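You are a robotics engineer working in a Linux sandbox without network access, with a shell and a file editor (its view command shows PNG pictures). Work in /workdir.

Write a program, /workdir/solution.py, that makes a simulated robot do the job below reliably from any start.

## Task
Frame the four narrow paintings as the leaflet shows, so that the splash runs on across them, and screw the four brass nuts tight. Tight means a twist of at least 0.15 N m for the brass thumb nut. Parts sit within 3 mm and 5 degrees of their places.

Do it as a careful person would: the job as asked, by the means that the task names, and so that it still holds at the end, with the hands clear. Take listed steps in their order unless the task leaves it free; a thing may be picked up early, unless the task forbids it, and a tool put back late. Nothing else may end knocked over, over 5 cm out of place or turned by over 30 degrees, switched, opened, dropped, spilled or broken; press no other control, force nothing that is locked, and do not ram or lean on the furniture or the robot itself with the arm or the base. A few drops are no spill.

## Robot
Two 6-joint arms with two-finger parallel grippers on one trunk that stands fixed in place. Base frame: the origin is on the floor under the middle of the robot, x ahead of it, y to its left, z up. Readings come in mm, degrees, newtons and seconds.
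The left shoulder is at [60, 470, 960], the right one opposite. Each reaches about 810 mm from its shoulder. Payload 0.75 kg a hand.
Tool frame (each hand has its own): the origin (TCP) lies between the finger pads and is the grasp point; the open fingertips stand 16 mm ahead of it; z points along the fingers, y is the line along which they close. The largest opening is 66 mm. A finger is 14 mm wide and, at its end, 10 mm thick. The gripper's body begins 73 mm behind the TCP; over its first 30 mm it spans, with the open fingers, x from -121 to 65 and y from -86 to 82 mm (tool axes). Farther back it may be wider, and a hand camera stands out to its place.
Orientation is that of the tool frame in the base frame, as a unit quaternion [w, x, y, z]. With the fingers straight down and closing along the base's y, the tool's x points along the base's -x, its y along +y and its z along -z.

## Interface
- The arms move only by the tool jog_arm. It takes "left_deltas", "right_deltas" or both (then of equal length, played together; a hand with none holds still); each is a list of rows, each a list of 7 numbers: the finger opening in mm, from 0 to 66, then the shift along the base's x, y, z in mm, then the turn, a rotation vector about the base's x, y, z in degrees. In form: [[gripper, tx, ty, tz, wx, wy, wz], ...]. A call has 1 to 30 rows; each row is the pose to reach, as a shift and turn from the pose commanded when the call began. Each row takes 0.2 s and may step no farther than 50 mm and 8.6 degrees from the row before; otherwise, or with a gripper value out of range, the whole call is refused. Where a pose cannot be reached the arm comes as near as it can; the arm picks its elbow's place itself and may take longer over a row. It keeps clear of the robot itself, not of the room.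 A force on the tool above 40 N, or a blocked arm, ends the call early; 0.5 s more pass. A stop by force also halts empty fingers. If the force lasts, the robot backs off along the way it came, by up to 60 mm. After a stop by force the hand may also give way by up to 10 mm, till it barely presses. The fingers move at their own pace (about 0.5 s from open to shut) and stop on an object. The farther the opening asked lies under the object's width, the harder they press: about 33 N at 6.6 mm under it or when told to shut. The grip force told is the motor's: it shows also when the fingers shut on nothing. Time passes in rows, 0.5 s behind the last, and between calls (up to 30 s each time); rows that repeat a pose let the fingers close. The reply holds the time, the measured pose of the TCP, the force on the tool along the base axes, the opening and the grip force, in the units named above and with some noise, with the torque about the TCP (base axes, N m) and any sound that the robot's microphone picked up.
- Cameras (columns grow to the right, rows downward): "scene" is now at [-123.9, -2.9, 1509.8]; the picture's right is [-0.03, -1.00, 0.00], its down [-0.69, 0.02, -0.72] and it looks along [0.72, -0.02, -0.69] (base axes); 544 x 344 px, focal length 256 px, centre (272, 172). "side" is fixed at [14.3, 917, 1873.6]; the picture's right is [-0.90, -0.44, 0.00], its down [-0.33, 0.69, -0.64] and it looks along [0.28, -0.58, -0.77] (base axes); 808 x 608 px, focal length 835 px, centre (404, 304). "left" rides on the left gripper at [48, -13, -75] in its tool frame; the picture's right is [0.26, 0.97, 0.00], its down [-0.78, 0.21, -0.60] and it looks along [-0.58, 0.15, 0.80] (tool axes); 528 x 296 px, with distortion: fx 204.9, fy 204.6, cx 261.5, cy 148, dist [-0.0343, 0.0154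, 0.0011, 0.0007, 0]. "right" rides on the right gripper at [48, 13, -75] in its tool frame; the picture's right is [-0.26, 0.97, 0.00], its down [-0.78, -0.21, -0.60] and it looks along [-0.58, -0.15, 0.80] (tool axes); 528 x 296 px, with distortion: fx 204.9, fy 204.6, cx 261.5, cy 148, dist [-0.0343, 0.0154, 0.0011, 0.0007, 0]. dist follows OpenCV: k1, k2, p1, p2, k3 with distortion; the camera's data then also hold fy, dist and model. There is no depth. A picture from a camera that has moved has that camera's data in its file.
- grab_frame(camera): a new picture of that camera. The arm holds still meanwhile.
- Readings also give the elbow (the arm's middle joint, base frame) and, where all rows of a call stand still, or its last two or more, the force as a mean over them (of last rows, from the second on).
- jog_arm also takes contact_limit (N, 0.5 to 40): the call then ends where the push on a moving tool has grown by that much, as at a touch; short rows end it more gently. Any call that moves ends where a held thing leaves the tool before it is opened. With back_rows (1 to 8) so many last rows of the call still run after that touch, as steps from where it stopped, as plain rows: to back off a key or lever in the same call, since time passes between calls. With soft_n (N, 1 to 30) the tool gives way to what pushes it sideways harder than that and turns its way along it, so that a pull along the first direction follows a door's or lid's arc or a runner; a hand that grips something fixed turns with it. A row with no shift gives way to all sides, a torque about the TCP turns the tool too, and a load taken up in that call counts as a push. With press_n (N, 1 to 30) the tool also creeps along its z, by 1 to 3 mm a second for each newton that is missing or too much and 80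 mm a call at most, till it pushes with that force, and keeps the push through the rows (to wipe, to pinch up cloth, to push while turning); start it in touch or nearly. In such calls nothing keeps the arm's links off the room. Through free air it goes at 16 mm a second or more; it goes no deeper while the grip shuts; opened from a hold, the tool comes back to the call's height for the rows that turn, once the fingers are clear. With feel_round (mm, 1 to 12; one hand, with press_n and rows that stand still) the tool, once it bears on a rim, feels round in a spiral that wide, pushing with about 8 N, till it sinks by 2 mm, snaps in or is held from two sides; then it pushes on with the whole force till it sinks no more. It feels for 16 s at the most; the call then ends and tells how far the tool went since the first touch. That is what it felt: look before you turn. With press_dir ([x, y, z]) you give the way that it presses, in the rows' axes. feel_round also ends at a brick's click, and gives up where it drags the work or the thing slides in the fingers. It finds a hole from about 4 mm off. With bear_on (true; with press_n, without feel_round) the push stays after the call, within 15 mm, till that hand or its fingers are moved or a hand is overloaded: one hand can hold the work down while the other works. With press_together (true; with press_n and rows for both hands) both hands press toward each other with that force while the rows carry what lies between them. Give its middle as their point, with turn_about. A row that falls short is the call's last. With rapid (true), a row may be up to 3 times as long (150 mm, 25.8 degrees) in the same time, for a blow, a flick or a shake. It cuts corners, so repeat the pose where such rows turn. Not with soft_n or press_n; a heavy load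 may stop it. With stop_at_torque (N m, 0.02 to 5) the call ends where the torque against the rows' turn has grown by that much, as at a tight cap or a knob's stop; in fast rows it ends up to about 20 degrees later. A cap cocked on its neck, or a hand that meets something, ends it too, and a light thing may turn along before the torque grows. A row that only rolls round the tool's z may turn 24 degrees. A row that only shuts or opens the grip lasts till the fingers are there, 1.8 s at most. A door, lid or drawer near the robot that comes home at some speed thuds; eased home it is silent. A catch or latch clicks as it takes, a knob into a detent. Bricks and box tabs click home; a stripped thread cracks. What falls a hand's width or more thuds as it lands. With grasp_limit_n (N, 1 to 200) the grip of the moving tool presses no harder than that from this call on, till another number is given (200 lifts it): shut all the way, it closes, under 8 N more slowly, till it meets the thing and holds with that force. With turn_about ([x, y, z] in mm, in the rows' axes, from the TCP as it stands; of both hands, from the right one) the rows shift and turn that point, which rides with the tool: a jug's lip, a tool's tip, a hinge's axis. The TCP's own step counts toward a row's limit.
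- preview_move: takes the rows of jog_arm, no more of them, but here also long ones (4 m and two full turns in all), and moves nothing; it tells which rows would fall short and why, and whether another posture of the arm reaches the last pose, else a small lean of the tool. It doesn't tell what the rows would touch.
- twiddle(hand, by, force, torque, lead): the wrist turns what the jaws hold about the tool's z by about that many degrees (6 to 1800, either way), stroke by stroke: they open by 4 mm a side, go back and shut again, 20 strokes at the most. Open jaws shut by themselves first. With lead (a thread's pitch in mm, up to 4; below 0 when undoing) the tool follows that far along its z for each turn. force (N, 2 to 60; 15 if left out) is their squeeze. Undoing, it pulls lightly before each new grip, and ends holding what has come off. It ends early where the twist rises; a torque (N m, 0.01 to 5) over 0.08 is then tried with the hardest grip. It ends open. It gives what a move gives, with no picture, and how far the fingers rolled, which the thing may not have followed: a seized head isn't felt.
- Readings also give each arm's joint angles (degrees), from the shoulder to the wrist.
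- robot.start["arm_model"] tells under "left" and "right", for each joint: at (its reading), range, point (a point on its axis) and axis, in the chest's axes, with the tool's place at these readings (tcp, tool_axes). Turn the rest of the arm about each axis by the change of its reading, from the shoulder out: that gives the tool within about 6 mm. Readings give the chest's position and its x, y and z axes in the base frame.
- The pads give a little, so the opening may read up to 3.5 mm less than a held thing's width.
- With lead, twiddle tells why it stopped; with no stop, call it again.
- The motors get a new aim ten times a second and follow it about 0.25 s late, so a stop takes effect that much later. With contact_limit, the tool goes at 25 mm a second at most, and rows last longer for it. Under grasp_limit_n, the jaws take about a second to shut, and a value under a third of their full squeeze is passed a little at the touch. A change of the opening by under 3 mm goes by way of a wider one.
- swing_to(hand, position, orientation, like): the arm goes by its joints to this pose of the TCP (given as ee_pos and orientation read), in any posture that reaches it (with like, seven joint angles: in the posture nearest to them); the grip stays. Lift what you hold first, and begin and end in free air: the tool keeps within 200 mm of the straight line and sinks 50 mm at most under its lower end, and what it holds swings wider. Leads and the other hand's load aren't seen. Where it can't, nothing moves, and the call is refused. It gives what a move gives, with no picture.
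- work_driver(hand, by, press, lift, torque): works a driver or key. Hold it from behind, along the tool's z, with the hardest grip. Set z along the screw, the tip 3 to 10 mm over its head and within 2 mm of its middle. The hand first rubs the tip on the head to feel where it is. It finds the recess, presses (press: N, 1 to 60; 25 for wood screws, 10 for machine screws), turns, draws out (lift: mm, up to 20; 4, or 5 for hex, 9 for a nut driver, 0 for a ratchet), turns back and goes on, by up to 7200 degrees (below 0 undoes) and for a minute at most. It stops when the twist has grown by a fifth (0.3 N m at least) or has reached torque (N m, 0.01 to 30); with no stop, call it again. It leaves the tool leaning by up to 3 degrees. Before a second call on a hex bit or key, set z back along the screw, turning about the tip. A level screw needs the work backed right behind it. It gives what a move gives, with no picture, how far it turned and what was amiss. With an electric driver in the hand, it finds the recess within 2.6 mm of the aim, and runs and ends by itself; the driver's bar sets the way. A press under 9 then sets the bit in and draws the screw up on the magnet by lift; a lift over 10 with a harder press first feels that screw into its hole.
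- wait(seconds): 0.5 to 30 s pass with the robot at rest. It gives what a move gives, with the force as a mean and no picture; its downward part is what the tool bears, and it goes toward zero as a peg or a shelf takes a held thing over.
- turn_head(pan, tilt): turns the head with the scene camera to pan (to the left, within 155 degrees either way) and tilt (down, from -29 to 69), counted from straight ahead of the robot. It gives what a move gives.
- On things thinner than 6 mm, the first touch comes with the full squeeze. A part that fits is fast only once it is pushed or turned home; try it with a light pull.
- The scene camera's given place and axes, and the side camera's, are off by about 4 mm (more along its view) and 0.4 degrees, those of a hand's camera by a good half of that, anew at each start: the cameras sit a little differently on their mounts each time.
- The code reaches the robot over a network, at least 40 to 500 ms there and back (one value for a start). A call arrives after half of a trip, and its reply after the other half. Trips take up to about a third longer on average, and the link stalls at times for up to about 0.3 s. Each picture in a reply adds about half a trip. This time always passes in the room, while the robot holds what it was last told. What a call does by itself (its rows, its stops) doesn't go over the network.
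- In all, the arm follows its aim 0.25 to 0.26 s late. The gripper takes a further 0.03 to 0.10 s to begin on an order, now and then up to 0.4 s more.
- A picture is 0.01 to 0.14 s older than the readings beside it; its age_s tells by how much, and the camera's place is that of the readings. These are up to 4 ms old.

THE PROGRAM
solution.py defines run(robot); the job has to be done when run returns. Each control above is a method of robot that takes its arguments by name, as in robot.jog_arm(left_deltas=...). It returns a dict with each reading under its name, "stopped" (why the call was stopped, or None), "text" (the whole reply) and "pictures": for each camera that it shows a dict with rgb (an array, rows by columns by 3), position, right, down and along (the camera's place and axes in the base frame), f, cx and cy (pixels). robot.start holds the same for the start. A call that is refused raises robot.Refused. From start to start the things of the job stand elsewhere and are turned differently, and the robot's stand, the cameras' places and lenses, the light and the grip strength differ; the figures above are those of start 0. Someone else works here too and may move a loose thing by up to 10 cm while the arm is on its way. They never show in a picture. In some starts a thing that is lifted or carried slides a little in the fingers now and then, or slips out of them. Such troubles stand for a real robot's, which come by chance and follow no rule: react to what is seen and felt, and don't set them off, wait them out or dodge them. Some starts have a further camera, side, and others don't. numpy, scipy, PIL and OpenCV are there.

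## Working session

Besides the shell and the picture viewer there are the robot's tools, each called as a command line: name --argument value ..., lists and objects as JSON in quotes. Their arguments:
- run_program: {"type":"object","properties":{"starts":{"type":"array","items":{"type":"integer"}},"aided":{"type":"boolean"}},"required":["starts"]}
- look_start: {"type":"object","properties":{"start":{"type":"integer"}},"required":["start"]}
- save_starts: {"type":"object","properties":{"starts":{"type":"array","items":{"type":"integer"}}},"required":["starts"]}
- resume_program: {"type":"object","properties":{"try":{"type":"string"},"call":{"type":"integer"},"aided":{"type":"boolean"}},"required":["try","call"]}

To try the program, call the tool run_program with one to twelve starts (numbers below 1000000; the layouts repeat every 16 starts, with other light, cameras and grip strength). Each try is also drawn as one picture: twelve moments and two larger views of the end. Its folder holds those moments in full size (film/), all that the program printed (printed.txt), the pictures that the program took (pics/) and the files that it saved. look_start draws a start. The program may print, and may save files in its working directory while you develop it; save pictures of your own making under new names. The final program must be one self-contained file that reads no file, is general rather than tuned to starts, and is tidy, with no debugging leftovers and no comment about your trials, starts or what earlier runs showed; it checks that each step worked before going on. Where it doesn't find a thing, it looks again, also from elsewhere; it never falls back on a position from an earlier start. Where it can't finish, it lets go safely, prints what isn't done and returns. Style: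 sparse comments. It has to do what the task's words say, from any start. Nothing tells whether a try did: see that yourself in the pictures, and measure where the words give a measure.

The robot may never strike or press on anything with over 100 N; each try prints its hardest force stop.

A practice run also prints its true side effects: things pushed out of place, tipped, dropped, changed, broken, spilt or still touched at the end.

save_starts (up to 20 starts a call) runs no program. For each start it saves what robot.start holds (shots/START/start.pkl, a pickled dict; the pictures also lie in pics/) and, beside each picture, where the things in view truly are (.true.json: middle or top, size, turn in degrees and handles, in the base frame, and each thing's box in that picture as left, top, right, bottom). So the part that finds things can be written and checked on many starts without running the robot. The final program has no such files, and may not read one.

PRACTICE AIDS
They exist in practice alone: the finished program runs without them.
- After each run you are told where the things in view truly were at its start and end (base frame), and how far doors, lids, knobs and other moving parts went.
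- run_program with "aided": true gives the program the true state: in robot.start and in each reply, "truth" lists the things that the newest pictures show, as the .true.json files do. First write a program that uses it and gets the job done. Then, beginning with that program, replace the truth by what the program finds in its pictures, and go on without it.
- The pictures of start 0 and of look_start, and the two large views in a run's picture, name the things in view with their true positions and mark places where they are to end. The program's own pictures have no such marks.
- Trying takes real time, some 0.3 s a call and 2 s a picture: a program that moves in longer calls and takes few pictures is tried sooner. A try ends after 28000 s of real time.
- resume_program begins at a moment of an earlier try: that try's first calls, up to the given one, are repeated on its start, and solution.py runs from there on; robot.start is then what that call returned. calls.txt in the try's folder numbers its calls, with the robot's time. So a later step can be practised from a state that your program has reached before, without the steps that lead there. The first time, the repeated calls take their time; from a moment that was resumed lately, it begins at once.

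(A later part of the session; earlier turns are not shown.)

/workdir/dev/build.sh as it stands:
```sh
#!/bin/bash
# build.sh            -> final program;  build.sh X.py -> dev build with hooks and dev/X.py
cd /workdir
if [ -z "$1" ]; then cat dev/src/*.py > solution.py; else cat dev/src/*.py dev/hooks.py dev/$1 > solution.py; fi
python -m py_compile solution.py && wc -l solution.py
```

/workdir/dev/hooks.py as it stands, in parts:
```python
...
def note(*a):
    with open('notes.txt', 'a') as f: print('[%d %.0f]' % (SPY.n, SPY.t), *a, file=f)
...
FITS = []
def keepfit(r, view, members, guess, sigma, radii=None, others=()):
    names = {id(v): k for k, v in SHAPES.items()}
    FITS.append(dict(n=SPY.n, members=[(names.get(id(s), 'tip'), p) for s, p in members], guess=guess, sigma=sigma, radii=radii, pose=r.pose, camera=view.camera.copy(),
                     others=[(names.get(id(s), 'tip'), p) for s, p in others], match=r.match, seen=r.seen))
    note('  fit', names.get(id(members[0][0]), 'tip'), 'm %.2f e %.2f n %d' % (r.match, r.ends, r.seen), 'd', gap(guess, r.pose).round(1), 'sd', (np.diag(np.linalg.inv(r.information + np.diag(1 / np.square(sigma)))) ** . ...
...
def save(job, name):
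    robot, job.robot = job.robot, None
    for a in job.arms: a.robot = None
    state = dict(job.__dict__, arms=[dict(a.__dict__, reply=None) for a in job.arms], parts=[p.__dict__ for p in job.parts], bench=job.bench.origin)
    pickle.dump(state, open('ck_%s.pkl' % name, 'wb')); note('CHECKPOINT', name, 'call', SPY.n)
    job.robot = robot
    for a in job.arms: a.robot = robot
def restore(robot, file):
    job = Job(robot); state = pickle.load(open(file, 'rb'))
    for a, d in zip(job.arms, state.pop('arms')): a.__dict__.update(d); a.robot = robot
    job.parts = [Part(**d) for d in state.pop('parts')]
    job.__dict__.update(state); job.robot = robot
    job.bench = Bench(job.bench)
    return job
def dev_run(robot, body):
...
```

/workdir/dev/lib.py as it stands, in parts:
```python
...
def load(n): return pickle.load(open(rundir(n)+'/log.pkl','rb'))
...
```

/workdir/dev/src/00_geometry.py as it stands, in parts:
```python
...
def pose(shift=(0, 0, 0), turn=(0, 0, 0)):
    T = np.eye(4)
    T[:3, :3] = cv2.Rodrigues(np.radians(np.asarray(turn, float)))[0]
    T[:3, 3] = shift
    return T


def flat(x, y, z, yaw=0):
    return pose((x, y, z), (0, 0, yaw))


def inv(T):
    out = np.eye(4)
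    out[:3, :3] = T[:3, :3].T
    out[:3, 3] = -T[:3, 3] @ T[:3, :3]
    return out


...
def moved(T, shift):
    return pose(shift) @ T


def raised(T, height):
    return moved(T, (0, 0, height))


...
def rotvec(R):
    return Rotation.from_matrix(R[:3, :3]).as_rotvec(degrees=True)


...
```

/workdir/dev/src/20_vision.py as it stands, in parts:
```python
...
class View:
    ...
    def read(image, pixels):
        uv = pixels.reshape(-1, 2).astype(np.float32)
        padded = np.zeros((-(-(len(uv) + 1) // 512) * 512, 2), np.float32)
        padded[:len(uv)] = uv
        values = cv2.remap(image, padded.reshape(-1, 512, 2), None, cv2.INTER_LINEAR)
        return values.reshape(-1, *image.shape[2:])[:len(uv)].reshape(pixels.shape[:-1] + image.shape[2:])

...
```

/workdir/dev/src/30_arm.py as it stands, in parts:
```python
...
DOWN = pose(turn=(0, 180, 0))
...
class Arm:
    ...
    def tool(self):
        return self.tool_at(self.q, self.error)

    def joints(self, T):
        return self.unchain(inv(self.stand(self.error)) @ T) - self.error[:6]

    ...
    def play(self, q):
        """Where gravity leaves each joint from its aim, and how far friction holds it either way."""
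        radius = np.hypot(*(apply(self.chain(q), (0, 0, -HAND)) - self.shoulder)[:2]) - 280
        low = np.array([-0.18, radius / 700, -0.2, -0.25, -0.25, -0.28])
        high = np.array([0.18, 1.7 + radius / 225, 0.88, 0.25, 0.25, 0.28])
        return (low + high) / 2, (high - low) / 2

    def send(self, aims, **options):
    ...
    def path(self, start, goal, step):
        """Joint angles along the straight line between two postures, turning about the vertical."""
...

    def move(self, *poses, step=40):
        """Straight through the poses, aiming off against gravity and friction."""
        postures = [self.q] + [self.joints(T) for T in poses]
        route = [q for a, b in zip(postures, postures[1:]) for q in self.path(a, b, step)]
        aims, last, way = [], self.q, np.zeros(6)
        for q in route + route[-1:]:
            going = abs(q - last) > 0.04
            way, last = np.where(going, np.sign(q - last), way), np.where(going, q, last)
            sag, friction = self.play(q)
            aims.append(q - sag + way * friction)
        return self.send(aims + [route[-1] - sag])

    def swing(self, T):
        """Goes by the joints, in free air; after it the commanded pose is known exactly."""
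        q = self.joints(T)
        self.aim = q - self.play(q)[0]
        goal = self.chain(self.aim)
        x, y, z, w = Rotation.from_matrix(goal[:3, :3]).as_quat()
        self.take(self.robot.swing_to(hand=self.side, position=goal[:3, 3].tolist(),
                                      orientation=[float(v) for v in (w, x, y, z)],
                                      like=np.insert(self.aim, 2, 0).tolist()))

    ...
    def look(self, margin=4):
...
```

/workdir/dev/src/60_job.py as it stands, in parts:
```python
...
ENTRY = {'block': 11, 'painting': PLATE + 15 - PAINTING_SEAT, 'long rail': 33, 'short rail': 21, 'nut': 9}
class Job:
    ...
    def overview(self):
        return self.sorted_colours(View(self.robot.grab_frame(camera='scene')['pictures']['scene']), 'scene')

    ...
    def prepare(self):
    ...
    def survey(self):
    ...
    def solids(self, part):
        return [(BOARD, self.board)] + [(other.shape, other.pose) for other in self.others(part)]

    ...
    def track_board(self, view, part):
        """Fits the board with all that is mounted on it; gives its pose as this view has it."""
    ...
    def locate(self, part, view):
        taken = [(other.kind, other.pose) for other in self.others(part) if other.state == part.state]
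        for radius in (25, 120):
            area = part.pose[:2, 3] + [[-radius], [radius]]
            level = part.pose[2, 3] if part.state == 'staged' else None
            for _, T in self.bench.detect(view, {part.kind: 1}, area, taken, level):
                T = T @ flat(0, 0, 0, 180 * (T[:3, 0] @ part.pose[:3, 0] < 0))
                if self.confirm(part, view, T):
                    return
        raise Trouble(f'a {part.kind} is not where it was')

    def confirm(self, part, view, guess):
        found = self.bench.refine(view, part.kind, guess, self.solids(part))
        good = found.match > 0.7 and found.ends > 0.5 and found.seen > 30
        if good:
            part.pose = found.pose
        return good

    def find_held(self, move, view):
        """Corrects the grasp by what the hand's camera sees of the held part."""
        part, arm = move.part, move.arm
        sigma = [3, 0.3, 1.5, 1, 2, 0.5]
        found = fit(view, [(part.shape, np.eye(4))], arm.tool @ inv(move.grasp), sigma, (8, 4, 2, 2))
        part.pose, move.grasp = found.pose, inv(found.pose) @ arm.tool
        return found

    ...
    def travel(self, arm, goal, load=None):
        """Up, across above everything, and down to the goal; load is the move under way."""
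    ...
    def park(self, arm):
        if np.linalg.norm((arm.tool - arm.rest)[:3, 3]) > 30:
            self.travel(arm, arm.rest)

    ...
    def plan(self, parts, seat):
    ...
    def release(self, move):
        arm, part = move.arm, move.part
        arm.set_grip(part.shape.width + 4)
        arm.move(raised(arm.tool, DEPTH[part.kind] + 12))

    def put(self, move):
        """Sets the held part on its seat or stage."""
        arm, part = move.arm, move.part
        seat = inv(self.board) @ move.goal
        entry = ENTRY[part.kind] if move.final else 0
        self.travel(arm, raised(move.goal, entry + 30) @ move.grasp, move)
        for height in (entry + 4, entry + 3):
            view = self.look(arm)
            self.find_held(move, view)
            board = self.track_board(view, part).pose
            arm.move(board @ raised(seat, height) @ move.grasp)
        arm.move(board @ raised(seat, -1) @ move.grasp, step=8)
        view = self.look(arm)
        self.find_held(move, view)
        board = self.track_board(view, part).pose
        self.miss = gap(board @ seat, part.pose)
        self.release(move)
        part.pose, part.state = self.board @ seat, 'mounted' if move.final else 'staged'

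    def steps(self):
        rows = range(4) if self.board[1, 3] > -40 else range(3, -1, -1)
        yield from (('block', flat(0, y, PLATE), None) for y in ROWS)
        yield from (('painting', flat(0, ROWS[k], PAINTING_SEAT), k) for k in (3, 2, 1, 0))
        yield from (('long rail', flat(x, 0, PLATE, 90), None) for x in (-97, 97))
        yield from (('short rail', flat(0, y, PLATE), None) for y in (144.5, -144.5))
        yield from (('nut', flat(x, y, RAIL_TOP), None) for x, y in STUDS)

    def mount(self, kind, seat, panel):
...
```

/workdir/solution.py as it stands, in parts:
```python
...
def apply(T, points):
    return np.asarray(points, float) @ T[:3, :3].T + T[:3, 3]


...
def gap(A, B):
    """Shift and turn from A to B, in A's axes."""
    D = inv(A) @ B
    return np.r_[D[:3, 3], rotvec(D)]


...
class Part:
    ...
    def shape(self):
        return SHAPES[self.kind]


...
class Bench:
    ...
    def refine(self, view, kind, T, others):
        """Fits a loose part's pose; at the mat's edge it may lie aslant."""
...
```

View /workdir/pics/m.png

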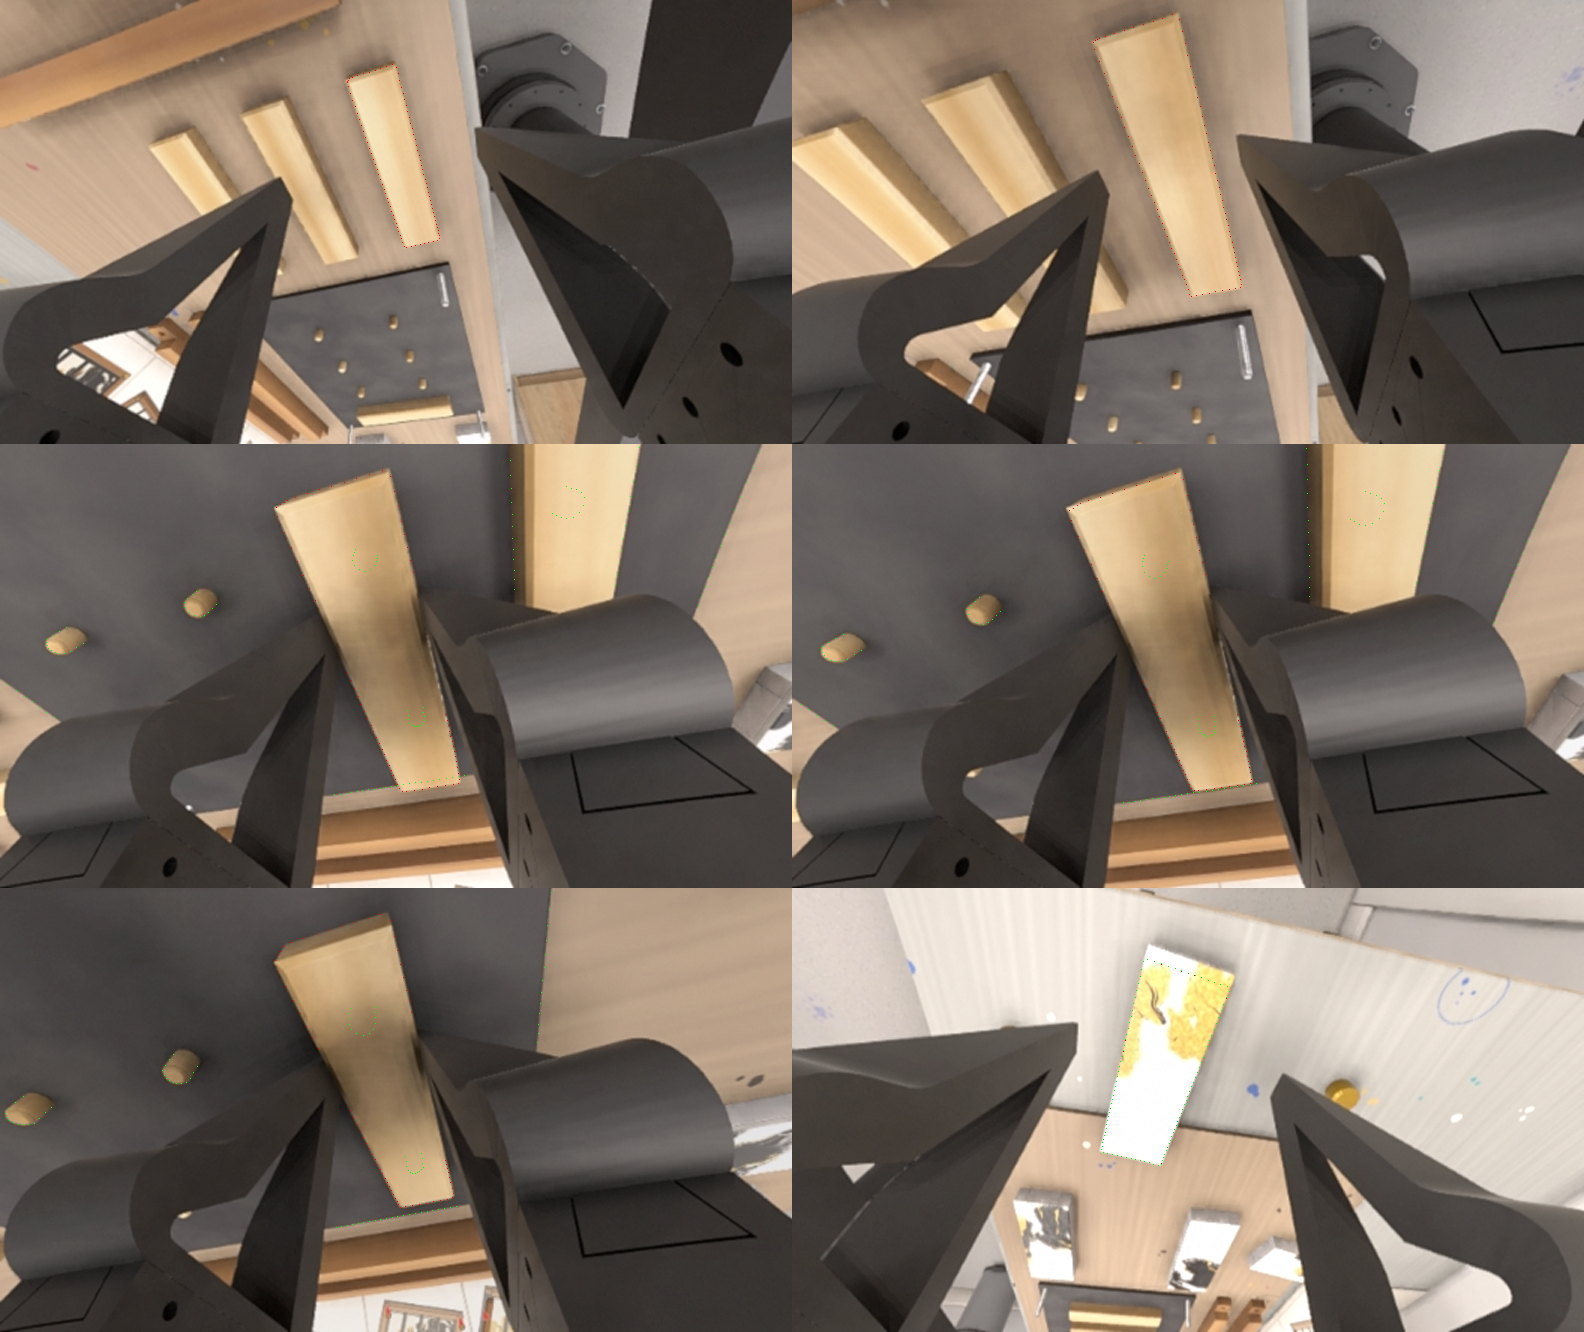

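```bash
cd /workdir && cat > dev/moves.py <<'E'
exec(open('/workdir/dev/lib.py').read())
n=(int(sys.argv[1]),int(sys.argv[2])); L=load(n); a,b=int(sys.argv[3]),int(sys.argv[4])
M={m['n']:m for m in L['moves']}
for c,name,kw,r in L['log']:
    if a<=c<=b:
        side='left' if 'left_deltas' in kw or kw.get('hand')=='left' else 'right'
        s='%d %s %s rows %d t %.1f op %.1f F %s'%(c,name[:4],side[0],len(kw.get(side+'_deltas',[])),r['time'],r[side+'_opening'],np.array(r[side+'_contact_force']).round())
        if c in M: m=M[c]; s+=' goal %s err %s %s dq %s'%(m['goal'][:3,3].round(),(m['got']-m['goal'])[:3,3].round(1),rotvec(m['got']@inv(m['goal'])).round(1),(m['q']-m['want']).round(1))
        print(s,r['stopped'] or '')
E
python dev/moves.py 11 3 46 108
```

```text
46 jog_ r rows 6 t 80.1 op 47.1 F [-5. -0. -1.] goal [ 590. -327.  768.] err [-0.4 -1.5 -0.3] [-0.2  0.1 -0.1] dq [-0.1 -0.   0.1 -0.2  0.   0.1] 
47 jog_ r rows 2 t 81.4 op 28.0 F [ 0.  0. -0.] 
48 jog_ r rows 9 t 84.0 op 28.0 F [-5. -7.  1.] 
49 jog_ r rows 8 t 86.3 op 28.0 F [-4. -7. -1.] goal [379.  45. 814.] err [-1.3 -0.3 -0.7] [-0.   0.3  0. ] dq [ 0.  -0.1  0.3  0.2 -0.  -0.1] 
51 jog_ r rows 4 t 88.3 op 28.0 F [-2. -5. -0.] goal [379.  45. 788.] err [ 0.4 -1.3 -0.1] [-0.   0.2  0.1] dq [-0.2 -0.2  0.4  0.2 -0.1 -0.3] 
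53 jog_ r rows 4 t 90.3 op 28.0 F [-3. -5. -1.] goal [379.  44. 787.] err [-0.1 -0.1 -0.5] [-0.1  0.2  0. ] dq [-0.   0.3 -0.5  0.1  0.4 -0.1] 
54 jog_ r rows 4 t 91.9 op 28.0 F [-1. -1. -0.] goal [379.  44. 772.] err [0.2 0.3 2.4] [ 0.   0.1 -0. ] dq [-0.  -0.1 -0.3  0.1  0.4 -0.1] 
56 jog_ r rows 2 t 93.7 op 33.2 F [-4. -7.  1.] 
57 jog_ r rows 4 t 95.3 op 33.2 F [ 5. 10. -1.] goal [380.  45. 798.] err [-0.8 -0.1 -2.7] [-0.2  0.3  0.1] dq [ 0.   0.4 -0.3  0.2  0.2 -0.1] 
58 jog_ r rows 9 t 98.2 op 66.0 F [ 4.  2. -2.] 
59 jog_ r rows 6 t 100.2 op 66.0 F [-2. -1. -1.] goal [ 313. -354.  866.] err [-1.  -0.5  0.3] [-0.3  0.  -0.1] dq [ 0.2 -0.1  0.1 -0.3  0.2  0.5] 
61 jog_ r rows 6 t 102.6 op 46.8 F [ 0. -1. -2.] goal [ 315. -327.  796.] err [-0.4 -2.  -0.8] [-0.3  0.  -0.3] dq [-0.2  0.   0.2 -0.4 -0.1  0.5] 
63 jog_ r rows 6 t 104.9 op 46.8 F [-2. -1.  0.] goal [ 316. -329.  765.] err [ 0.3 -1.2  0. ] [-0.1 -0.1  0.1] dq [-0.1 -0.   0.1 -0.3 -0.   0.1] 
64 jog_ r rows 2 t 106.3 op 28.0 F [-1. -0.  0.] 
65 jog_ r rows 9 t 108.8 op 28.0 F [-4. -6.  1.] 
66 jog_ r rows 6 t 110.8 op 28.0 F [-1.  0. -1.] goal [383. -21. 813.] err [-2.  -1.  -0.8] [-0.   0.3 -0. ] dq [ 0.  -0.3  0.7  0.2 -0.2  0. ] 
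68 jog_ r rows 4 t 112.8 op 28.0 F [ 3.  4. -2.] goal [382. -20. 785.] err [0.7 0.  0.7] [ 0.1 -0.2 -0. ] dq [-0.  -0.1  0.1 -0.1 -0.1  0. ] 
70 jog_ r rows 4 t 114.8 op 28.0 F [-3. -6. -0.] goal [382. -20. 784.] err [-0.9 -0.6  0.6] [0.  0.3 0.3] dq [-0.  -0.2  0.2  0.2  0.1 -0.4] 
71 jog_ r rows 4 t 116.4 op 28.0 F [ -7. -10.   3.] goal [382. -20. 769.] err [ 1.5  1.3 10.8] [ 0.5 -0.4  0.1] dq [-0.  -1.1 -0.  -0.   0.5 -0.2] 
73 jog_ r rows 2 t 118.3 op 33.4 F [-4. -8.  2.] 
74 jog_ r rows 4 t 119.8 op 33.4 F [-3. -5. -0.] goal [384. -18. 803.] err [-0.4  0.5  2.3] [ 0.2 -0.1  0.1] dq [ 0.  -0.4  0.2  0.1 -0.1 -0.1] 
75 jog_ r rows 8 t 122.3 op 66.0 F [ 6.  3. -2.] 
76 jog_ r rows 5 t 124.1 op 66.0 F [-1. -1. -1.] goal [ 384. -355.  866.] err [ 0.5 -0.7  0.4] [-0.  -0.3  0.1] dq [-0.1 -0.1  0.1 -0.1 -0.2 -0.1] 
78 jog_ r rows 6 t 126.5 op 47.2 F [-3. -2. -0.] goal [ 383. -326.  796.] err [-0.3 -1.8  1.3] [-0.2 -0.   0. ] dq [-0.1 -0.3  0.2 -0.3  0.2  0.1] 
80 jog_ r rows 6 t 128.8 op 47.2 F [-0. -1. -0.] goal [ 384. -329.  766.] err [ 1.6 -1.5 -0.2] [-0.2 -0.1 -0.1] dq [-0.2  0.1 -0.2 -0.3  0.1  0.1] 
81 jog_ r rows 2 t 130.1 op 28.4 F [-1. -2.  0.] 
82 jog_ r rows 9 t 132.7 op 28.4 F [-4. -6.  0.] 
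83 jog_ r rows 6 t 134.6 op 28.4 F [-0. -0. -1.] goal [384. -84. 813.] err [-0.8 -1.2 -0.8] [-0.   0.2  0. ] dq [-0.1 -0.1  0.3  0.2 -0.1 -0.1] 
85 jog_ r rows 4 t 136.7 op 28.4 F [-3. -3. -1.] goal [383. -85. 785.] err [-2.6 -1.  -1.6] [-0.2  0.2  0.1] dq [ 0.1 -0.1  0.5  0.1 -0.2 -0. ] 
87 jog_ r rows 4 t 138.7 op 28.4 F [-2. -2. -0.] goal [383. -84. 785.] err [-0.6 -0.6  0.3] [ 0.1  0.1 -0.1] dq [-0.  -0.2  0.2  0.2 -0.1 -0. ] 
88 jog_ r rows 4 t 140.2 op 28.4 F [-6. -6.  4.] goal [383. -84. 770.] err [ 1.7  1.  11. ] [ 0.6 -0.5  0.1] dq [-0.1 -1.3  0.2  0.   0.4 -0.2] 
90 jog_ r rows 2 t 141.8 op 33.2 F [-0. -1.  1.] 
91 jog_ r rows 4 t 143.3 op 33.1 F [ 0.  1. -0.] goal [385. -82. 803.] err [ 0.1 -0.1  1. ] [ 0.2 -0.1  0.1] dq [-0.  -0.2  0.2  0.  -0.2 -0.2] 
92 jog_ r rows 8 t 145.7 op 65.8 F [ 6.  3. -3.] 
93 jog_ r rows 5 t 147.5 op 65.8 F [ 1. -0. -1.] goal [ 451. -352.  866.] err [-0.9 -1.4 -1.2] [-0.2 -0.   0. ] dq [-0.1 -0.1  0.4 -0.2 -0.3  0. ] 
95 jog_ r rows 6 t 149.9 op 47.0 F [-2. -0. -0.] goal [ 451. -327.  796.] err [-1.3 -1.5  0.7] [-0.2  0.1 -0. ] dq [-0.1 -0.3  0.3 -0.2  0.1  0.1] 
97 jog_ r rows 6 t 152.3 op 47.0 F [ 1.  0. -1.] goal [ 452. -328.  765.] err [-0.  -2.2  0.4] [-0.1  0.   0.2] dq [-0.2 -0.1  0.1 -0.2  0.1 -0.3] 
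98 jog_ r rows 2 t 153.7 op 28.1 F [0. 0. 0.] 
99 jog_ r rows 9 t 156.3 op 28.1 F [-4. -5. -0.] 
100 jog_ r rows 6 t 158.2 op 28.1 F [ 3.  4. -2.] goal [ 383. -150.  813.] err [-1.3 -0.3 -1.9] [-0.1  0.2  0.1] dq [ 0.1  0.1  0.2  0.1 -0.1 -0.1] 
102 jog_ r rows 4 t 160.2 op 28.1 F [ 3.  2. -2.] goal [ 383. -149.  787.] err [1.5 1.  2. ] [ 0.1 -0.2 -0.1] dq [-0.  -0.1 -0.3 -0.1  0.2  0. ] 
104 jog_ r rows 4 t 162.4 op 28.1 F [-3. -3. -1.] goal [ 383. -149.  786.] err [-1.2 -1.  -0.8] [-0.1  0.2  0. ] dq [-0.  -0.1  0.3  0.1 -0.1 -0.1] 
105 jog_ r rows 4 t 164.0 op 28.1 F [-4. -4.  7.] goal [ 383. -149.  771.] err [1.4 0.6 9.6] [ 0.4 -0.3 -0.1] dq [-0.1 -1.2  0.   0.1  0.7 -0.1] 
107 jog_ r rows 2 t 165.8 op 33.4 F [ 1. -0.  2.] 
108 jog_ r rows 4 t 167.4 op 33.4 F [ 1.  2. -0.] goal [ 385. -147.  802.] err [0.8 1.9 1.6] [ 0.5 -0.2  0.1] dq [-0.  -0.1 -0.1  0.3 -0.2 -0.2] 
```

```bash
cd /workdir && cat > dev/p_b.py <<'E'
def body(robot):
    job = Job(robot); rng = np.random.default_rng(1)
    for arm in job.arms: arm.swing(arm.rest)
    arm = job.arms[1]; arm.grip = 30; bias = np.zeros((2, 6)); J = np.arange(6)
    def move(goal, hold, relax=True, learn=True, step=40):
        route = arm.path(arm.q, arm.joints(goal), step)
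        aims, last, way = [], arm.q, np.zeros(6)
        for q in route + route[-1:] * hold:
            going = abs(q - last) > 0.04
            way, last = np.where(going, np.sign(q - last), way), np.where(going, q, last)
            sag, friction = arm.play(q)
            aims.append(q - sag + way * friction - np.where(way, bias[(way > 0) * 1, J], bias.mean(0)))
        q0 = arm.q
        arm.send(aims + ([route[-1] - sag - bias.mean(0)] if relax else aims[-1:]))
        miss = arm.q - route[-1]
        if learn: bias[(way > 0) * 1, J] += 0.8 * miss * abs(way)
        D.append((hold, relax, q0, route[-1], aims[-1], arm.q))
        return '%4.1f %4.1f %4.1f %4.1f' % (*(arm.tool - goal)[:3, 3], rotvec(arm.tool @ inv(goal))[2])
    D = []
    for hold, relax in ((1, True), (3, True), (1, False)):
        for x, y, yaw, p in ((383, -84, 180, 0), (480, -150, 90, 0), (306, -60, 90, 25)):
            G = flat(x, y, 880, yaw) @ DOWN @ pose(turn=(0, -p, 0))
            arm.move(moved(G, (20, -80, 40)))
            out = [move(raised(G, 30), hold, relax)] + [move(G, hold, relax) for _ in range(4)] + [move(raised(G, -6), hold, relax, step=3)]
            note(hold, relax, ' | '.join(out))
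        note(bias)
    pickle.dump(D, open('d.pkl', 'wb'))
def run(robot): dev_run(robot, body)
E
dev/build.sh p_b.py
```

```text
1259 solution.py
```

run_program --starts '[3]' --aided true

```text
start 3: the program ran to its end; ended at 124 s after 66 calls; force stops 0; side effects: none; picture: runs/012_start3/film.png
truly, at the start (base frame, mm): frame backboard middle [403.0, -55.0, 765.0], turned -90.0 degrees; mounting block middle [313.0, -310.0, 753.0], turned -90.0 degrees; narrow painting middle [489.0, 220.0, 754.0], turned 0.0 degrees; mounting block middle [381.0, -310.0, 753.0], turned -90.0 degrees; narrow painting middle [323.0, 220.0, 754.0], turned -180.0 degrees; mounting block middle [449.0, -310.0, 753.0], turned -90.0 degrees; narrow painting middle [629.0, 216.0, 754.0], turned -106.0 degrees; mounting block middle [597.0, -308.0, 753.0], turned 67.0 degrees; narrow painting middle [410.0, 445.0, 752.0], turned -8.0 degrees; long frame rail middle [552.0, -55.0, 758.0], turned -90.0 degrees; short frame rail middle [423.0, -418.0, 758.0], turned 0.0 degrees; long frame rail middle [602.0, -55.0, 758.0], turned -90.0 degrees; short frame rail middle [364.0, -485.0, 758.0], turned -170.0 degrees; brass thumb nut middle [638.0, 350.0, 752.0], turned -55.0 degrees; brass thumb nut middle [548.0, 450.0, 748.0], turned 67.0 degrees; brass thumb nut middle [554.0, 360.0, 754.0], turned 154.0 degrees
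truly, at the end (base frame, mm): frame backboard middle [403.0, -55.0, 765.0], turned -90.0 degrees; mounting block middle [313.0, -310.0, 753.0], turned -90.0 degrees; narrow painting middle [489.0, 220.0, 754.0], turned 0.0 degrees; mounting block middle [381.0, -310.0, 753.0], turned -90.0 degrees; narrow painting middle [323.0, 220.0, 754.0], turned -180.0 degrees; mounting block middle [449.0, -310.0, 753.0], turned -90.0 degrees; narrow painting middle [629.0, 216.0, 754.0], turned -106.0 degrees; mounting block middle [597.0, -308.0, 753.0], turned 67.0 degrees; narrow painting middle [410.0, 445.0, 752.0], turned -8.0 degrees; long frame rail middle [552.0, -55.0, 758.0], turned -90.0 degrees; short frame rail middle [423.0, -418.0, 758.0], turned 0.0 degrees; long frame rail middle [602.0, -55.0, 758.0], turned -90.0 degrees; short frame rail middle [364.0, -485.0, 758.0], turned -170.0 degrees; brass thumb nut middle [638.0, 350.0, 752.0], turned -55.0 degrees; brass thumb nut middle [548.0, 450.0, 748.0], turned 67.0 degrees; brass thumb nut middle [554.0, 360.0, 754.0], turned 154.0 degrees
calls 66 sim 124 real 124
```

```bash
cd /workdir && cat runs/012_start3/notes.txt
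```

```text
[10 19] 1 True -0.5 -1.5  2.6  0.1 | -0.5 -1.9 -4.5 -0.0 |  1.1  1.2  1.5 -0.0 | -0.6 -1.5 -2.0  0.0 |  1.4  2.1  3.1  0.1 |  0.7 -0.0 -0.8 -0.1
[17 32] 1 True -0.4 -1.6  2.4  0.2 | -1.3  0.4  0.5 -0.3 |  0.2 -0.1 -0.4  0.2 |  0.5 -0.2 -0.2 -0.1 |  0.5  0.1 -0.0 -0.1 | -0.4  0.1 -1.9 -0.1
[24 44] 1 True  0.3  0.9  1.1  0.1 |  1.1  0.3 -0.5  0.0 | -0.4 -0.2 -1.3  0.0 |  0.6  0.3 -0.8  0.0 | -1.1 -0.6  0.4  0.4 | -0.5  0.1 -0.8  0.1
[24 44] [[ 0.02  0.    0.08 -0.35  0.19 -0.21]
 [ 0.07  0.21  0.02 -0.01 -0.04  0.28]]
[31 59] 3 True  1.5  2.2  1.9  0.1 |  0.4  0.4  1.4 -0.3 | -0.4 -0.6 -0.6  0.0 | -0.3 -0.6  0.3  0.0 |  0.7 -0.2  0.4  0.1 |  0.3  0.4  0.1 -0.0
[38 74] 3 True -1.7  0.5 -1.8  0.0 |  0.5  1.0  0.5  0.0 |  0.4 -0.9 -1.0  0.0 |  0.2 -0.9  0.9  0.0 | -0.2 -0.7  0.4  0.1 |  0.4 -0.0 -1.2 -0.3
[45 88] 3 True -0.7 -2.6  1.4  0.1 | -0.6 -1.6 -2.8  0.0 |  1.2  2.5  2.0 -0.0 |  1.0  0.8  1.4 -0.2 |  0.1 -0.9 -1.9 -0.2 |  0.8  0.1  1.0  0.1
[45 88] [[-0.01  0.02 -0.32 -0.33 -0.01  0.36]
 [-0.04  0.12  0.14 -0.14  0.39  0.02]]
[52 100] 1 False -0.8  1.2 -0.1  0.1 | -0.6  0.4 -0.2  0.5 | -0.9 -0.4  0.4  0.3 | -0.3  0.3  0.5 -0.3 | -0.3 -0.2 -1.0 -0.3 | -0.3  0.5 -1.9  0.2
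[59 112] 1 False  0.6  2.0  1.4 -0.1 | -0.1 -1.0  0.9 -0.1 | -0.2 -0.1 -1.8  0.0 |  0.3  0.1  0.5  0.0 | -0.3 -0.4  1.9  0.0 | -0.6 -0.7 -1.4  0.0
[66 124] 1 False  0.5 -2.0 -0.7 -0.0 |  1.2  3.9  5.3 -0.1 | -0.9  1.2  0.2  0.2 |  1.2 -1.0  0.2 -0.2 |  1.4 -1.8 -0.3 -0.2 | -0.5  0.8  0.2  0.2
[66 124] [[-0.13 -0.33 -0.24 -0.39  0.19  0.07]
 [ 0.01  0.    0.15 -0.15  0.31  0.12]]
```

```bash
cd /workdir && python - <<'E'
import pickle,numpy as np
D=pickle.load(open('runs/012_start3/d.pkl','rb'))
print('per joint: moved / end-aim')
for i,(h,r,q0,g,a,q) in enumerate(D):
    if i>=36 or 18<=i<30: print(h,int(r),' | '.join('%6.2f %5.2f'%(q[j]-q0[j],q[j]-a[j]) for j in range(6)))
E
sed -n 1,60p dev/fitfric.py | head -60
```

```text
per joint: moved / end-aim
3 1   8.51 -0.11 |   9.40  0.73 | -14.10  0.24 |   0.14 -0.21 |   4.61 -0.14 |   8.38 -0.15
3 1  -0.07 -0.02 |   1.50  0.63 |   3.43 -0.35 |   0.12  0.07 |  -4.69  0.55 |   0.32  0.04
3 1   0.04 -0.13 |   0.02  0.59 |   0.37 -0.12 |  -0.14  0.07 |  -0.17  0.47 |  -0.22  0.01
3 1  -0.01 -0.00 |   0.03  0.58 |  -0.23  0.35 |   0.02 -0.02 |   0.29  0.06 |  -0.01 -0.06
3 1   0.02  0.02 |  -0.01  1.62 |  -0.01  0.05 |  -0.21 -0.09 |  -0.23  0.48 |   0.03 -0.08
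3 1  -0.02 -0.01 |   0.35  0.51 |   0.66 -0.03 |   0.27 -0.10 |  -1.20  0.18 |   0.00 -0.06
3 1   8.82  0.01 |   6.36  0.56 |  -8.81  0.70 |   0.33 -0.10 |   2.60 -0.11 |   8.69  0.04
3 1  -0.05  0.28 |   1.52  0.61 |   2.68 -0.25 |  -0.12 -0.18 |  -4.60  0.18 |  -0.01  0.13
3 1  -0.21  0.15 |  -0.01  2.85 |   0.31 -0.09 |   0.14 -0.06 |  -0.08 -0.21 |  -0.28 -0.07
3 1  -0.01 -0.14 |  -0.06  1.70 |  -0.26  0.49 |   0.06  0.04 |   0.42  0.11 |  -0.01 -0.17
3 1   0.11 -0.13 |  -0.01  1.68 |   0.12 -0.12 |  -0.18 -0.06 |  -0.09  0.40 |   0.06 -0.26
3 1  -0.03 -0.02 |   0.46  0.67 |   0.65 -0.02 |   0.13 -0.02 |  -1.36  0.11 |   0.35 -0.01
1 0   8.28 -0.08 |   8.95  0.14 | -12.91  1.09 |   0.15 -0.35 |   3.64 -0.61 |   8.15 -0.19
1 0  -0.10  0.21 |   2.06  0.20 |   2.39 -0.02 |   0.09 -0.10 |  -3.93  0.19 |  -0.60  0.11
1 0   0.01  0.10 |   0.04  1.49 |  -0.18  0.34 |  -0.13 -0.09 |   0.49 -0.01 |   0.25 -0.49
1 0  -0.01  0.25 |   0.00  1.49 |  -0.02 -0.19 |   0.02 -0.22 |  -0.22  0.43 |   0.59 -0.13
1 0  -0.03  0.26 |  -0.02  1.48 |   0.33  0.01 |  -0.02 -0.24 |  -0.40  0.22 |  -0.01  0.51
1 0  -0.04  0.05 |   0.60  0.42 |   0.32 -0.02 |   0.24 -0.00 |  -0.88  0.10 |  -0.55  0.20
1 0   8.77  0.02 |   6.50  0.53 |  -9.44  0.50 |   0.30 -0.33 |   2.80 -0.01 |   8.83  0.04
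1 0  -0.31  0.06 |   1.06  0.23 |   4.04  0.31 |   0.26  0.08 |  -4.91 -0.01 |  -0.42  0.05
1 0   0.14 -0.05 |   0.40  0.40 |  -0.20  0.73 |  -0.17  0.03 |  -0.03 -0.20 |   0.10 -0.10
1 0   0.02 -0.07 |  -0.06  2.88 |  -0.33  0.51 |  -0.08  0.06 |   0.33 -0.01 |   0.01 -0.16
1 0  -0.01 -0.02 |  -0.55  2.38 |   0.71  0.76 |   0.01  0.11 |  -0.51 -0.34 |  -0.00 -0.23
1 0  -0.00 -0.02 |   1.01  0.54 |  -0.00  0.57 |  -0.03  0.12 |  -0.31 -0.04 |   0.00 -0.29
1 0   9.95 -0.25 |   8.26  0.30 |  -9.87  0.66 |  -4.30 -0.02 |  -1.92  0.16 |  12.81 -0.28
1 0   0.40  0.01 |   2.79  0.22 |   1.09 -0.32 |   1.82 -0.83 |  -4.35  0.63 |  -2.04  0.94
1 0  -0.05  0.28 |   0.03  0.19 |   1.10  0.00 |   0.68 -0.54 |  -0.87  0.17 |  -1.10  0.52
1 0  -0.41  0.01 |   0.02  0.17 |  -0.12  0.64 |  -0.06  0.14 |   0.47  0.08 |   0.16 -0.37
1 0   0.01 -0.26 |   0.04  1.06 |  -0.05  0.26 |  -0.45 -0.20 |   0.15  0.51 |   0.34 -0.11
1 0   0.28 -0.16 |   0.63  0.19 |   0.38 -0.06 |   1.04 -0.35 |  -1.20  0.43 |  -1.17  0.29
import sys,pickle; sys.path.insert(0,'dev')
from kin import *; from base import quat_R, DOWN; from cam import Cam
from scipy.optimize import least_squares
np.set_printoptions(precision=3,suppress=True,linewidth=200)
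for h in ('left','right'):
    K=Kin(h); A=[]
    for s in range(16):
        d=pickle.load(open(f'shots/{s}/start.pkl','rb')); c=Cam(d['pictures'][h]); p=np.array(d[h+'_ee_pos']); R=np.array(d['arm_model'][h]['tool_axes']).T
        A.append(np.r_[R.T@(c.p-p),np.degrees(logR(R.T@c.R))])
    print(h,np.mean(A,0),np.std(A,0))
L=pickle.load(open('runs/003_start0/log.pkl','rb')); st=pickle.load(open('shots/0/start.pkl','rb'))
def levers(K,q):
    p,R,ax,pt=K.frames(q); e=np.array([np.cos(q[0]),-K.sg*np.sin(q[0]),0])
    return (pt[2]-pt[1])@e/300,(pt[3]-pt[2])@e/300,R[:,2]@e,R[:,0]@e,R[:,0]@np.cross([0,0,1],e)*K.sg
rows=[]
for h in ('left','right'):
    K=Kin(h); R0=quat_R(st[h+'_orientation']); q0=K.ik(np.array(st[h+'_ee_pos']),R0); prev=None
    for i,(name,kw,r) in enumerate(L[:-1]):
        if name=='jog_arm' and h+'_deltas' in kw and 'cmd' in r:
            pc,Rc=r['cmd'][h]; rw=kw[h+'_deltas']
            a=np.array(rw[-1][1:])-np.array(rw[-2][1:])
            rows.append(dict(h=h,K=K,pc=pc,Rc=Rc@R0.T@DOWN,a=a,q=K.ik(np.array(r[h+'_ee_pos']),quat_R(r[h+'_orientation']))))
def parts(x):
    E=[];S=[];V=[]
    for d in rows:
        K=d['K']; pc=d['pc']+(x[:3] if d['h']=='left' else x[3:6]); qc=K.ik(pc,d['Rc']); qp=K.ik(pc-d['a'][:3],rotv(-np.radians(d['a'][3:]))@d['Rc'])
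        E.append(np.degrees(d['q']-qc)); S.append(np.degrees(qc-qp)); V.append(levers(K,d['q']))
    return np.array(E),np.array(S),np.array(V)
def res(x,show=False):
    E,S,V=parts(x); out=[]
    for j in range(6):
        ok=np.abs(S0[:,j])>.35; s=np.sign(S0[:,j]); o=np.ones(len(E))
        X={0:[-s],1:[V[:,0],V[:,1],V[:,2],-s,-s*V[:,0],-s*V[:,1]],2:[V[:,1],V[:,2],-s],3:[-s,V[:,4]],4:[-s,V[:,2],V[:,3]],5:[-s]}[j]
        X=np.array(X).T[ok]; c=np.linalg.lstsq(X,E[ok,j],rcond=None)[0]; r=E[ok,j]-X@c; out.append(r)
        if show: print(j+1,ok.sum(),c,'rms %.2f'%r.std())
    return np.concatenate(out)
S0=parts(np.zeros(6))[1]
r=least_squares(res,np.zeros(6),loss='soft_l1',f_scale=.15); print(r.x); res(r.x,True)
```

```bash
cd /workdir && cat > dev/p_b.py <<'E'
def body(robot):
    job = Job(robot)
    for arm in job.arms: arm.swing(arm.rest)
    arm = job.arms[1]; arm.grip = 30
    arm.move(flat(383, -84, 880, 180) @ DOWN)
    a0, q0 = arm.aim.copy(), arm.q.copy()
    for t in list(np.arange(0.1, 1.25, 0.1)) + [1.2, 1.2] + list(np.arange(1.1, -0.25, -0.1)):
        arm.send([a0 + t * np.array([1, 0, 1, 1, 1, 1])])
        note('%.1f' % t, arm.q - q0)
    for t in [0, 0, 0]:
        arm.send([a0] * 8); note('%.1f' % t, arm.q - q0)
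def run(robot): dev_run(robot, body)
E
dev/build.sh p_b.py
```

```text
1243 solution.py
```

run_program --starts '[3]' --aided true

```text
start 3: the program ran to its end; ended at 42 s after 34 calls; force stops 0; side effects: none; picture: runs/013_start3/film.png
truly, at the start (base frame, mm): frame backboard middle [403.0, -55.0, 765.0], turned -90.0 degrees; mounting block middle [313.0, -310.0, 753.0], turned -90.0 degrees; narrow painting middle [489.0, 220.0, 754.0], turned 0.0 degrees; mounting block middle [381.0, -310.0, 753.0], turned -90.0 degrees; narrow painting middle [323.0, 220.0, 754.0], turned -180.0 degrees; mounting block middle [449.0, -310.0, 753.0], turned -90.0 degrees; narrow painting middle [629.0, 216.0, 754.0], turned -106.0 degrees; mounting block middle [597.0, -308.0, 753.0], turned 67.0 degrees; narrow painting middle [410.0, 445.0, 752.0], turned -8.0 degrees; long frame rail middle [552.0, -55.0, 758.0], turned -90.0 degrees; short frame rail middle [423.0, -418.0, 758.0], turned 0.0 degrees; long frame rail middle [602.0, -55.0, 758.0], turned -90.0 degrees; short frame rail middle [364.0, -485.0, 758.0], turned -170.0 degrees; brass thumb nut middle [638.0, 350.0, 752.0], turned -55.0 degrees; brass thumb nut middle [548.0, 450.0, 748.0], turned 67.0 degrees; brass thumb nut middle [554.0, 360.0, 754.0], turned 154.0 degrees
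truly, at the end (base frame, mm): frame backboard middle [403.0, -55.0, 765.0], turned -90.0 degrees; mounting block middle [313.0, -310.0, 753.0], turned -90.0 degrees; narrow painting middle [489.0, 220.0, 754.0], turned 0.0 degrees; mounting block middle [381.0, -310.0, 753.0], turned -90.0 degrees; narrow painting middle [323.0, 220.0, 754.0], turned -180.0 degrees; mounting block middle [449.0, -310.0, 753.0], turned -90.0 degrees; narrow painting middle [629.0, 216.0, 754.0], turned -106.0 degrees; mounting block middle [597.0, -308.0, 753.0], turned 67.0 degrees; narrow painting middle [410.0, 445.0, 752.0], turned -8.0 degrees; long frame rail middle [552.0, -55.0, 758.0], turned -90.0 degrees; short frame rail middle [423.0, -418.0, 758.0], turned 0.0 degrees; long frame rail middle [602.0, -55.0, 758.0], turned -90.0 degrees; short frame rail middle [364.0, -485.0, 758.0], turned -170.0 degrees; brass thumb nut middle [638.0, 350.0, 752.0], turned -55.0 degrees; brass thumb nut middle [548.0, 450.0, 748.0], turned 67.0 degrees; brass thumb nut middle [554.0, 360.0, 754.0], turned 154.0 degrees
calls 34 sim 42 real 52
```

```bash
cd /workdir && cut -d']' -f2- runs/013_start3/notes.txt
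```

```text
 0.1 [ 0.02 -0.01 -0.02 -0.05  0.    0.01]
 0.2 [ 0.1  -0.06  0.19 -0.06 -0.05  0.  ]
 0.3 [ 0.11 -0.05  0.2   0.42 -0.07 -0.01]
 0.4 [ 0.16 -0.05  0.2   0.34  0.22  0.08]
 0.5 [ 0.26 -0.06  0.29  0.31  0.22  0.18]
 0.6 [ 0.34 -0.07  0.39  0.39  0.5   0.21]
 0.7 [ 0.51 -0.05  0.37  0.41  0.5   0.29]
 0.8 [ 0.54 -0.06  0.57  0.54  0.59  0.33]
 0.9 [ 0.66 -0.11  0.58  0.53  0.69  0.39]
 1.0 [ 0.76 -0.1   0.68  0.62  0.72  0.86]
 1.1 [ 0.89 -0.13  0.78  0.67  0.72  0.96]
 1.2 [ 1.01 -0.08  1.09  1.09  1.11  1.06]
 1.2 [ 1.02 -0.09  1.08  1.09  1.18  1.07]
 1.2 [ 1.02 -0.1   1.08  1.09  1.19  1.07]
 1.1 [ 1.02 -0.12  1.13  1.09  1.09  1.07]
 1.0 [ 1.01 -0.14  1.14  0.9   0.7   1.04]
 0.9 [ 1.   -0.15  1.14  0.89  0.68  0.98]
 0.8 [ 0.92 -0.11  0.86  0.83  0.89  1.  ]
 0.7 [ 0.82 -0.14  0.73  0.63  0.78  0.61]
 0.6 [ 0.77 -0.12  0.68  0.6   0.79  0.59]
 0.5 [ 0.71 -0.14  0.69  0.41  0.66  0.53]
 0.4 [ 0.45 -0.14  0.37  0.43  0.67  0.41]
 0.3 [ 0.44 -0.14  0.29  0.22  0.4   0.39]
 0.2 [ 0.32 -0.18 -0.01  0.23  0.51  0.39]
 0.1 [ 0.22 -0.15 -0.05  0.03 -0.06  0.31]
 -0.0 [ 0.21 -0.15 -0.05  0.03 -0.06  0.31]
 -0.1 [-0.04 -0.13 -0.31  0.03  0.05  0.09]
 -0.2 [-0.08 -0.14 -0.34 -0.19 -0.33 -0.33]
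 0.0 [-0.12 -0.16 -0.34 -0.07 -0.1  -0.42]
 0.0 [-0.12 -0.18 -0.34 -0.07 -0.09 -0.42]
 0.0 [-0.12 -0.15 -0.42 -0.07 -0.   -0.42]
```

```bash
cd /workdir && python - <<'E'
p='dev/src/30_arm.py'; s=open(p).read()
a=s.index("    def move(self"); b=s.index("    def swing(self")
s=s[:a]+'''    def follow(self, route, pressing=False):
        """Goes through the postures, aiming off against gravity and friction."""
        aims, last, way = [], self.q, np.zeros(6)
        for q in route + route[-1:]:
            going = abs(q - last) > 0.06
            way, last = np.where(going, np.sign(q - last), way), np.where(going, q, last)
            way[1] = 1 if pressing else way[1]
            sag, friction = self.play(q)
            aims.append(q - sag + way * friction)
        return self.send(aims + [route[-1] - sag])

    def move(self, *poses, step=40):
        postures = [self.q] + [self.joints(T) for T in poses]
        return self.follow([q for a, b in zip(postures, postures[1:]) for q in self.path(a, b, step)])

    def settle(self, T, points, tolerance):
        """Nudges the joints till the points (in the tool's frame) are where T has them, in plan."""
        for _ in range(5):
            miss = (apply(self.tool, points) - apply(T, points))[:, :2]
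            if np.linalg.norm(miss, axis=1).max() < tolerance:
                return
            self.follow([self.joints(moved(T, (0, 0, np.clip(self.tool[2, 3] - T[2, 3], -1, 3))))])

'''+s[b:]
open(p,'w').write(s)

p='dev/src/60_job.py'; s=open(p).read()
s=s.replace('''                if self.confirm(part, view, T):
                    return
''','''                if self.confirm(part, view, *[T @ pose((x, 0, 0)) for x in ((0,) if part.kind == 'nut' else (0, -9, 9))]):
                    return
''')
s=s.replace('''    def confirm(self, part, view, guess):
        found = self.bench.refine(view, part.kind, guess, self.solids(part))
''','''    def confirm(self, part, view, *guesses):
        found = max((self.bench.refine(view, part.kind, T, self.solids(part)) for T in guesses),
                    key=lambda found: 2 * found.match + found.ends)
''')
a=s.index("    def put(self"); b=s.index("    def steps(self")
s=s[:a]+'''    def sight(self, move):
        """Looks at the held part and the frame; gives the frame's pose as this hand sees it."""
        view = self.look(move.arm)
        self.find_held(move, view)
        return self.track_board(view, move.part).pose

    def put(self, move):
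        """Sets the held part on its seat or stage."""
        arm, part = move.arm, move.part
        seat = inv(self.board) @ move.goal
        entry = ENTRY[part.kind] if move.final else 0
        self.travel(arm, raised(move.goal, entry + 30) @ move.grasp, move)
        goal = self.sight(move) @ seat
        arm.move(raised(goal, entry + 4) @ move.grasp)
        if move.final:
            goal = self.sight(move) @ seat
            self.insert(move, goal)
        else:
            arm.move(raised(goal, -2) @ move.grasp, step=8)
        self.miss = gap(self.sight(move) @ seat, part.pose)
        self.release(move)
        part.pose, part.state = self.board @ seat, 'mounted' if move.final else 'staged'

    def insert(self, move, goal):
        arm, entry = move.arm, ENTRY[move.part.kind]
        at = lambda height, x=0, y=0, yaw=0: raised(goal, height) @ flat(x, y, 0, yaw) @ move.grasp
        above = lambda: (arm.tool @ inv(move.grasp))[2, 3] - goal[2, 3]
        ends = np.array([[-0.45], [0.45]]) * (move.part.shape.length, 0, 0)
        arm.settle(at(entry + 3), apply(inv(move.grasp), ends), 0.7)
        note('settled', gap(goal, arm.tool @ inv(move.grasp)).round(1))
        arm.move(at(entry - 7), step=3)
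        note('entered', gap(goal, arm.tool @ inv(move.grasp)).round(1))
        for radius in (1, 2):
            if above() < entry - 4:
                break
            turns = np.arange(20) * 2 * np.pi / 7
            arm.follow([arm.joints(at(entry - 7, radius * np.cos(t), radius * np.sin(t), 0.3 * radius * np.sin(t * 0.6)))
                        for t in turns], pressing=True)
            note('wiggled', gap(goal, arm.tool @ inv(move.grasp)).round(1))
        if above() < entry - 4:
            arm.move(at(-3), step=5)
            note('home', gap(goal, arm.tool @ inv(move.grasp)).round(1))

'''+s[b:]
open(p,'w').write(s)
p='dev/hooks.py'; s=open(p).read()
s=s.replace("def keepfit(r, view, members, guess, sigma, radii=None, others=()):","QUIET = [0]\ndef keepfit(r, view, members, guess, sigma, radii=None, others=()):")
open(p,'w').write(s)
E
cat > dev/p_a.py <<'E'
import os
CK = eval(open('/workdir/dev/ck.txt').read())
def body(robot):
    if CK: job = restore(robot, '/workdir/runs/%s/ck_%d.pkl' % CK[:2])
    else: job = Job(robot); job.prepare(); job.survey(); save(job, 0)
    for n, step in list(enumerate(job.steps()))[CK[1] if CK else 0:CK[2] if CK else 16]:
        job.mount(*step); save(job, n + 1)
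    for arm in job.arms: job.park(arm)
    job.overview()
def run(robot): dev_run(robot, body)
E
cat > dev/ck.sh <<'E'
#!/bin/bash
# ck.sh body.py run from to : dev build that restores that checkpoint
cd /workdir; dev/build.sh $1 >/dev/null
if [ -n "$2" ]; then python - "$@" <<'P'
import sys,base64
s=open('solution.py').read(); _,_,run,a,b=sys.argv
s=s.replace("eval(open('/workdir/dev/ck.txt').read())",repr((run,int(a),int(b))))
s=s.replace("pickle.load(open(file, 'rb'))","pickle.loads(__import__('base64').b64decode(%r))"%base64.b64encode(open('runs/%s/ck_%s.pkl'%(run,a),'rb').read()))
open('solution.py','w').write(s)
P
grep "CHECKPOINT $3 " runs/$2/notes.txt; head -3 runs/$2/calls.txt | cut -c1-100
else sed -i "s|eval(open('/workdir/dev/ck.txt').read())|None|" solution.py; fi
E
chmod +x dev/ck.sh; dev/ck.sh p_a.py 011_start3 3 12; sed -n 89,93p runs/011_start3/calls.txt | cut -c1-100
```

```text
[91 143] CHECKPOINT 3 call 91
1 2.4 s swing_to
2 4.9 s swing_to
3 6.2 s turn_head
89 140.4 s grab_frame
90 141.8 s jog_arm
91 143.3 s jog_arm
92 145.7 s jog_arm
93 147.5 s jog_arm
```

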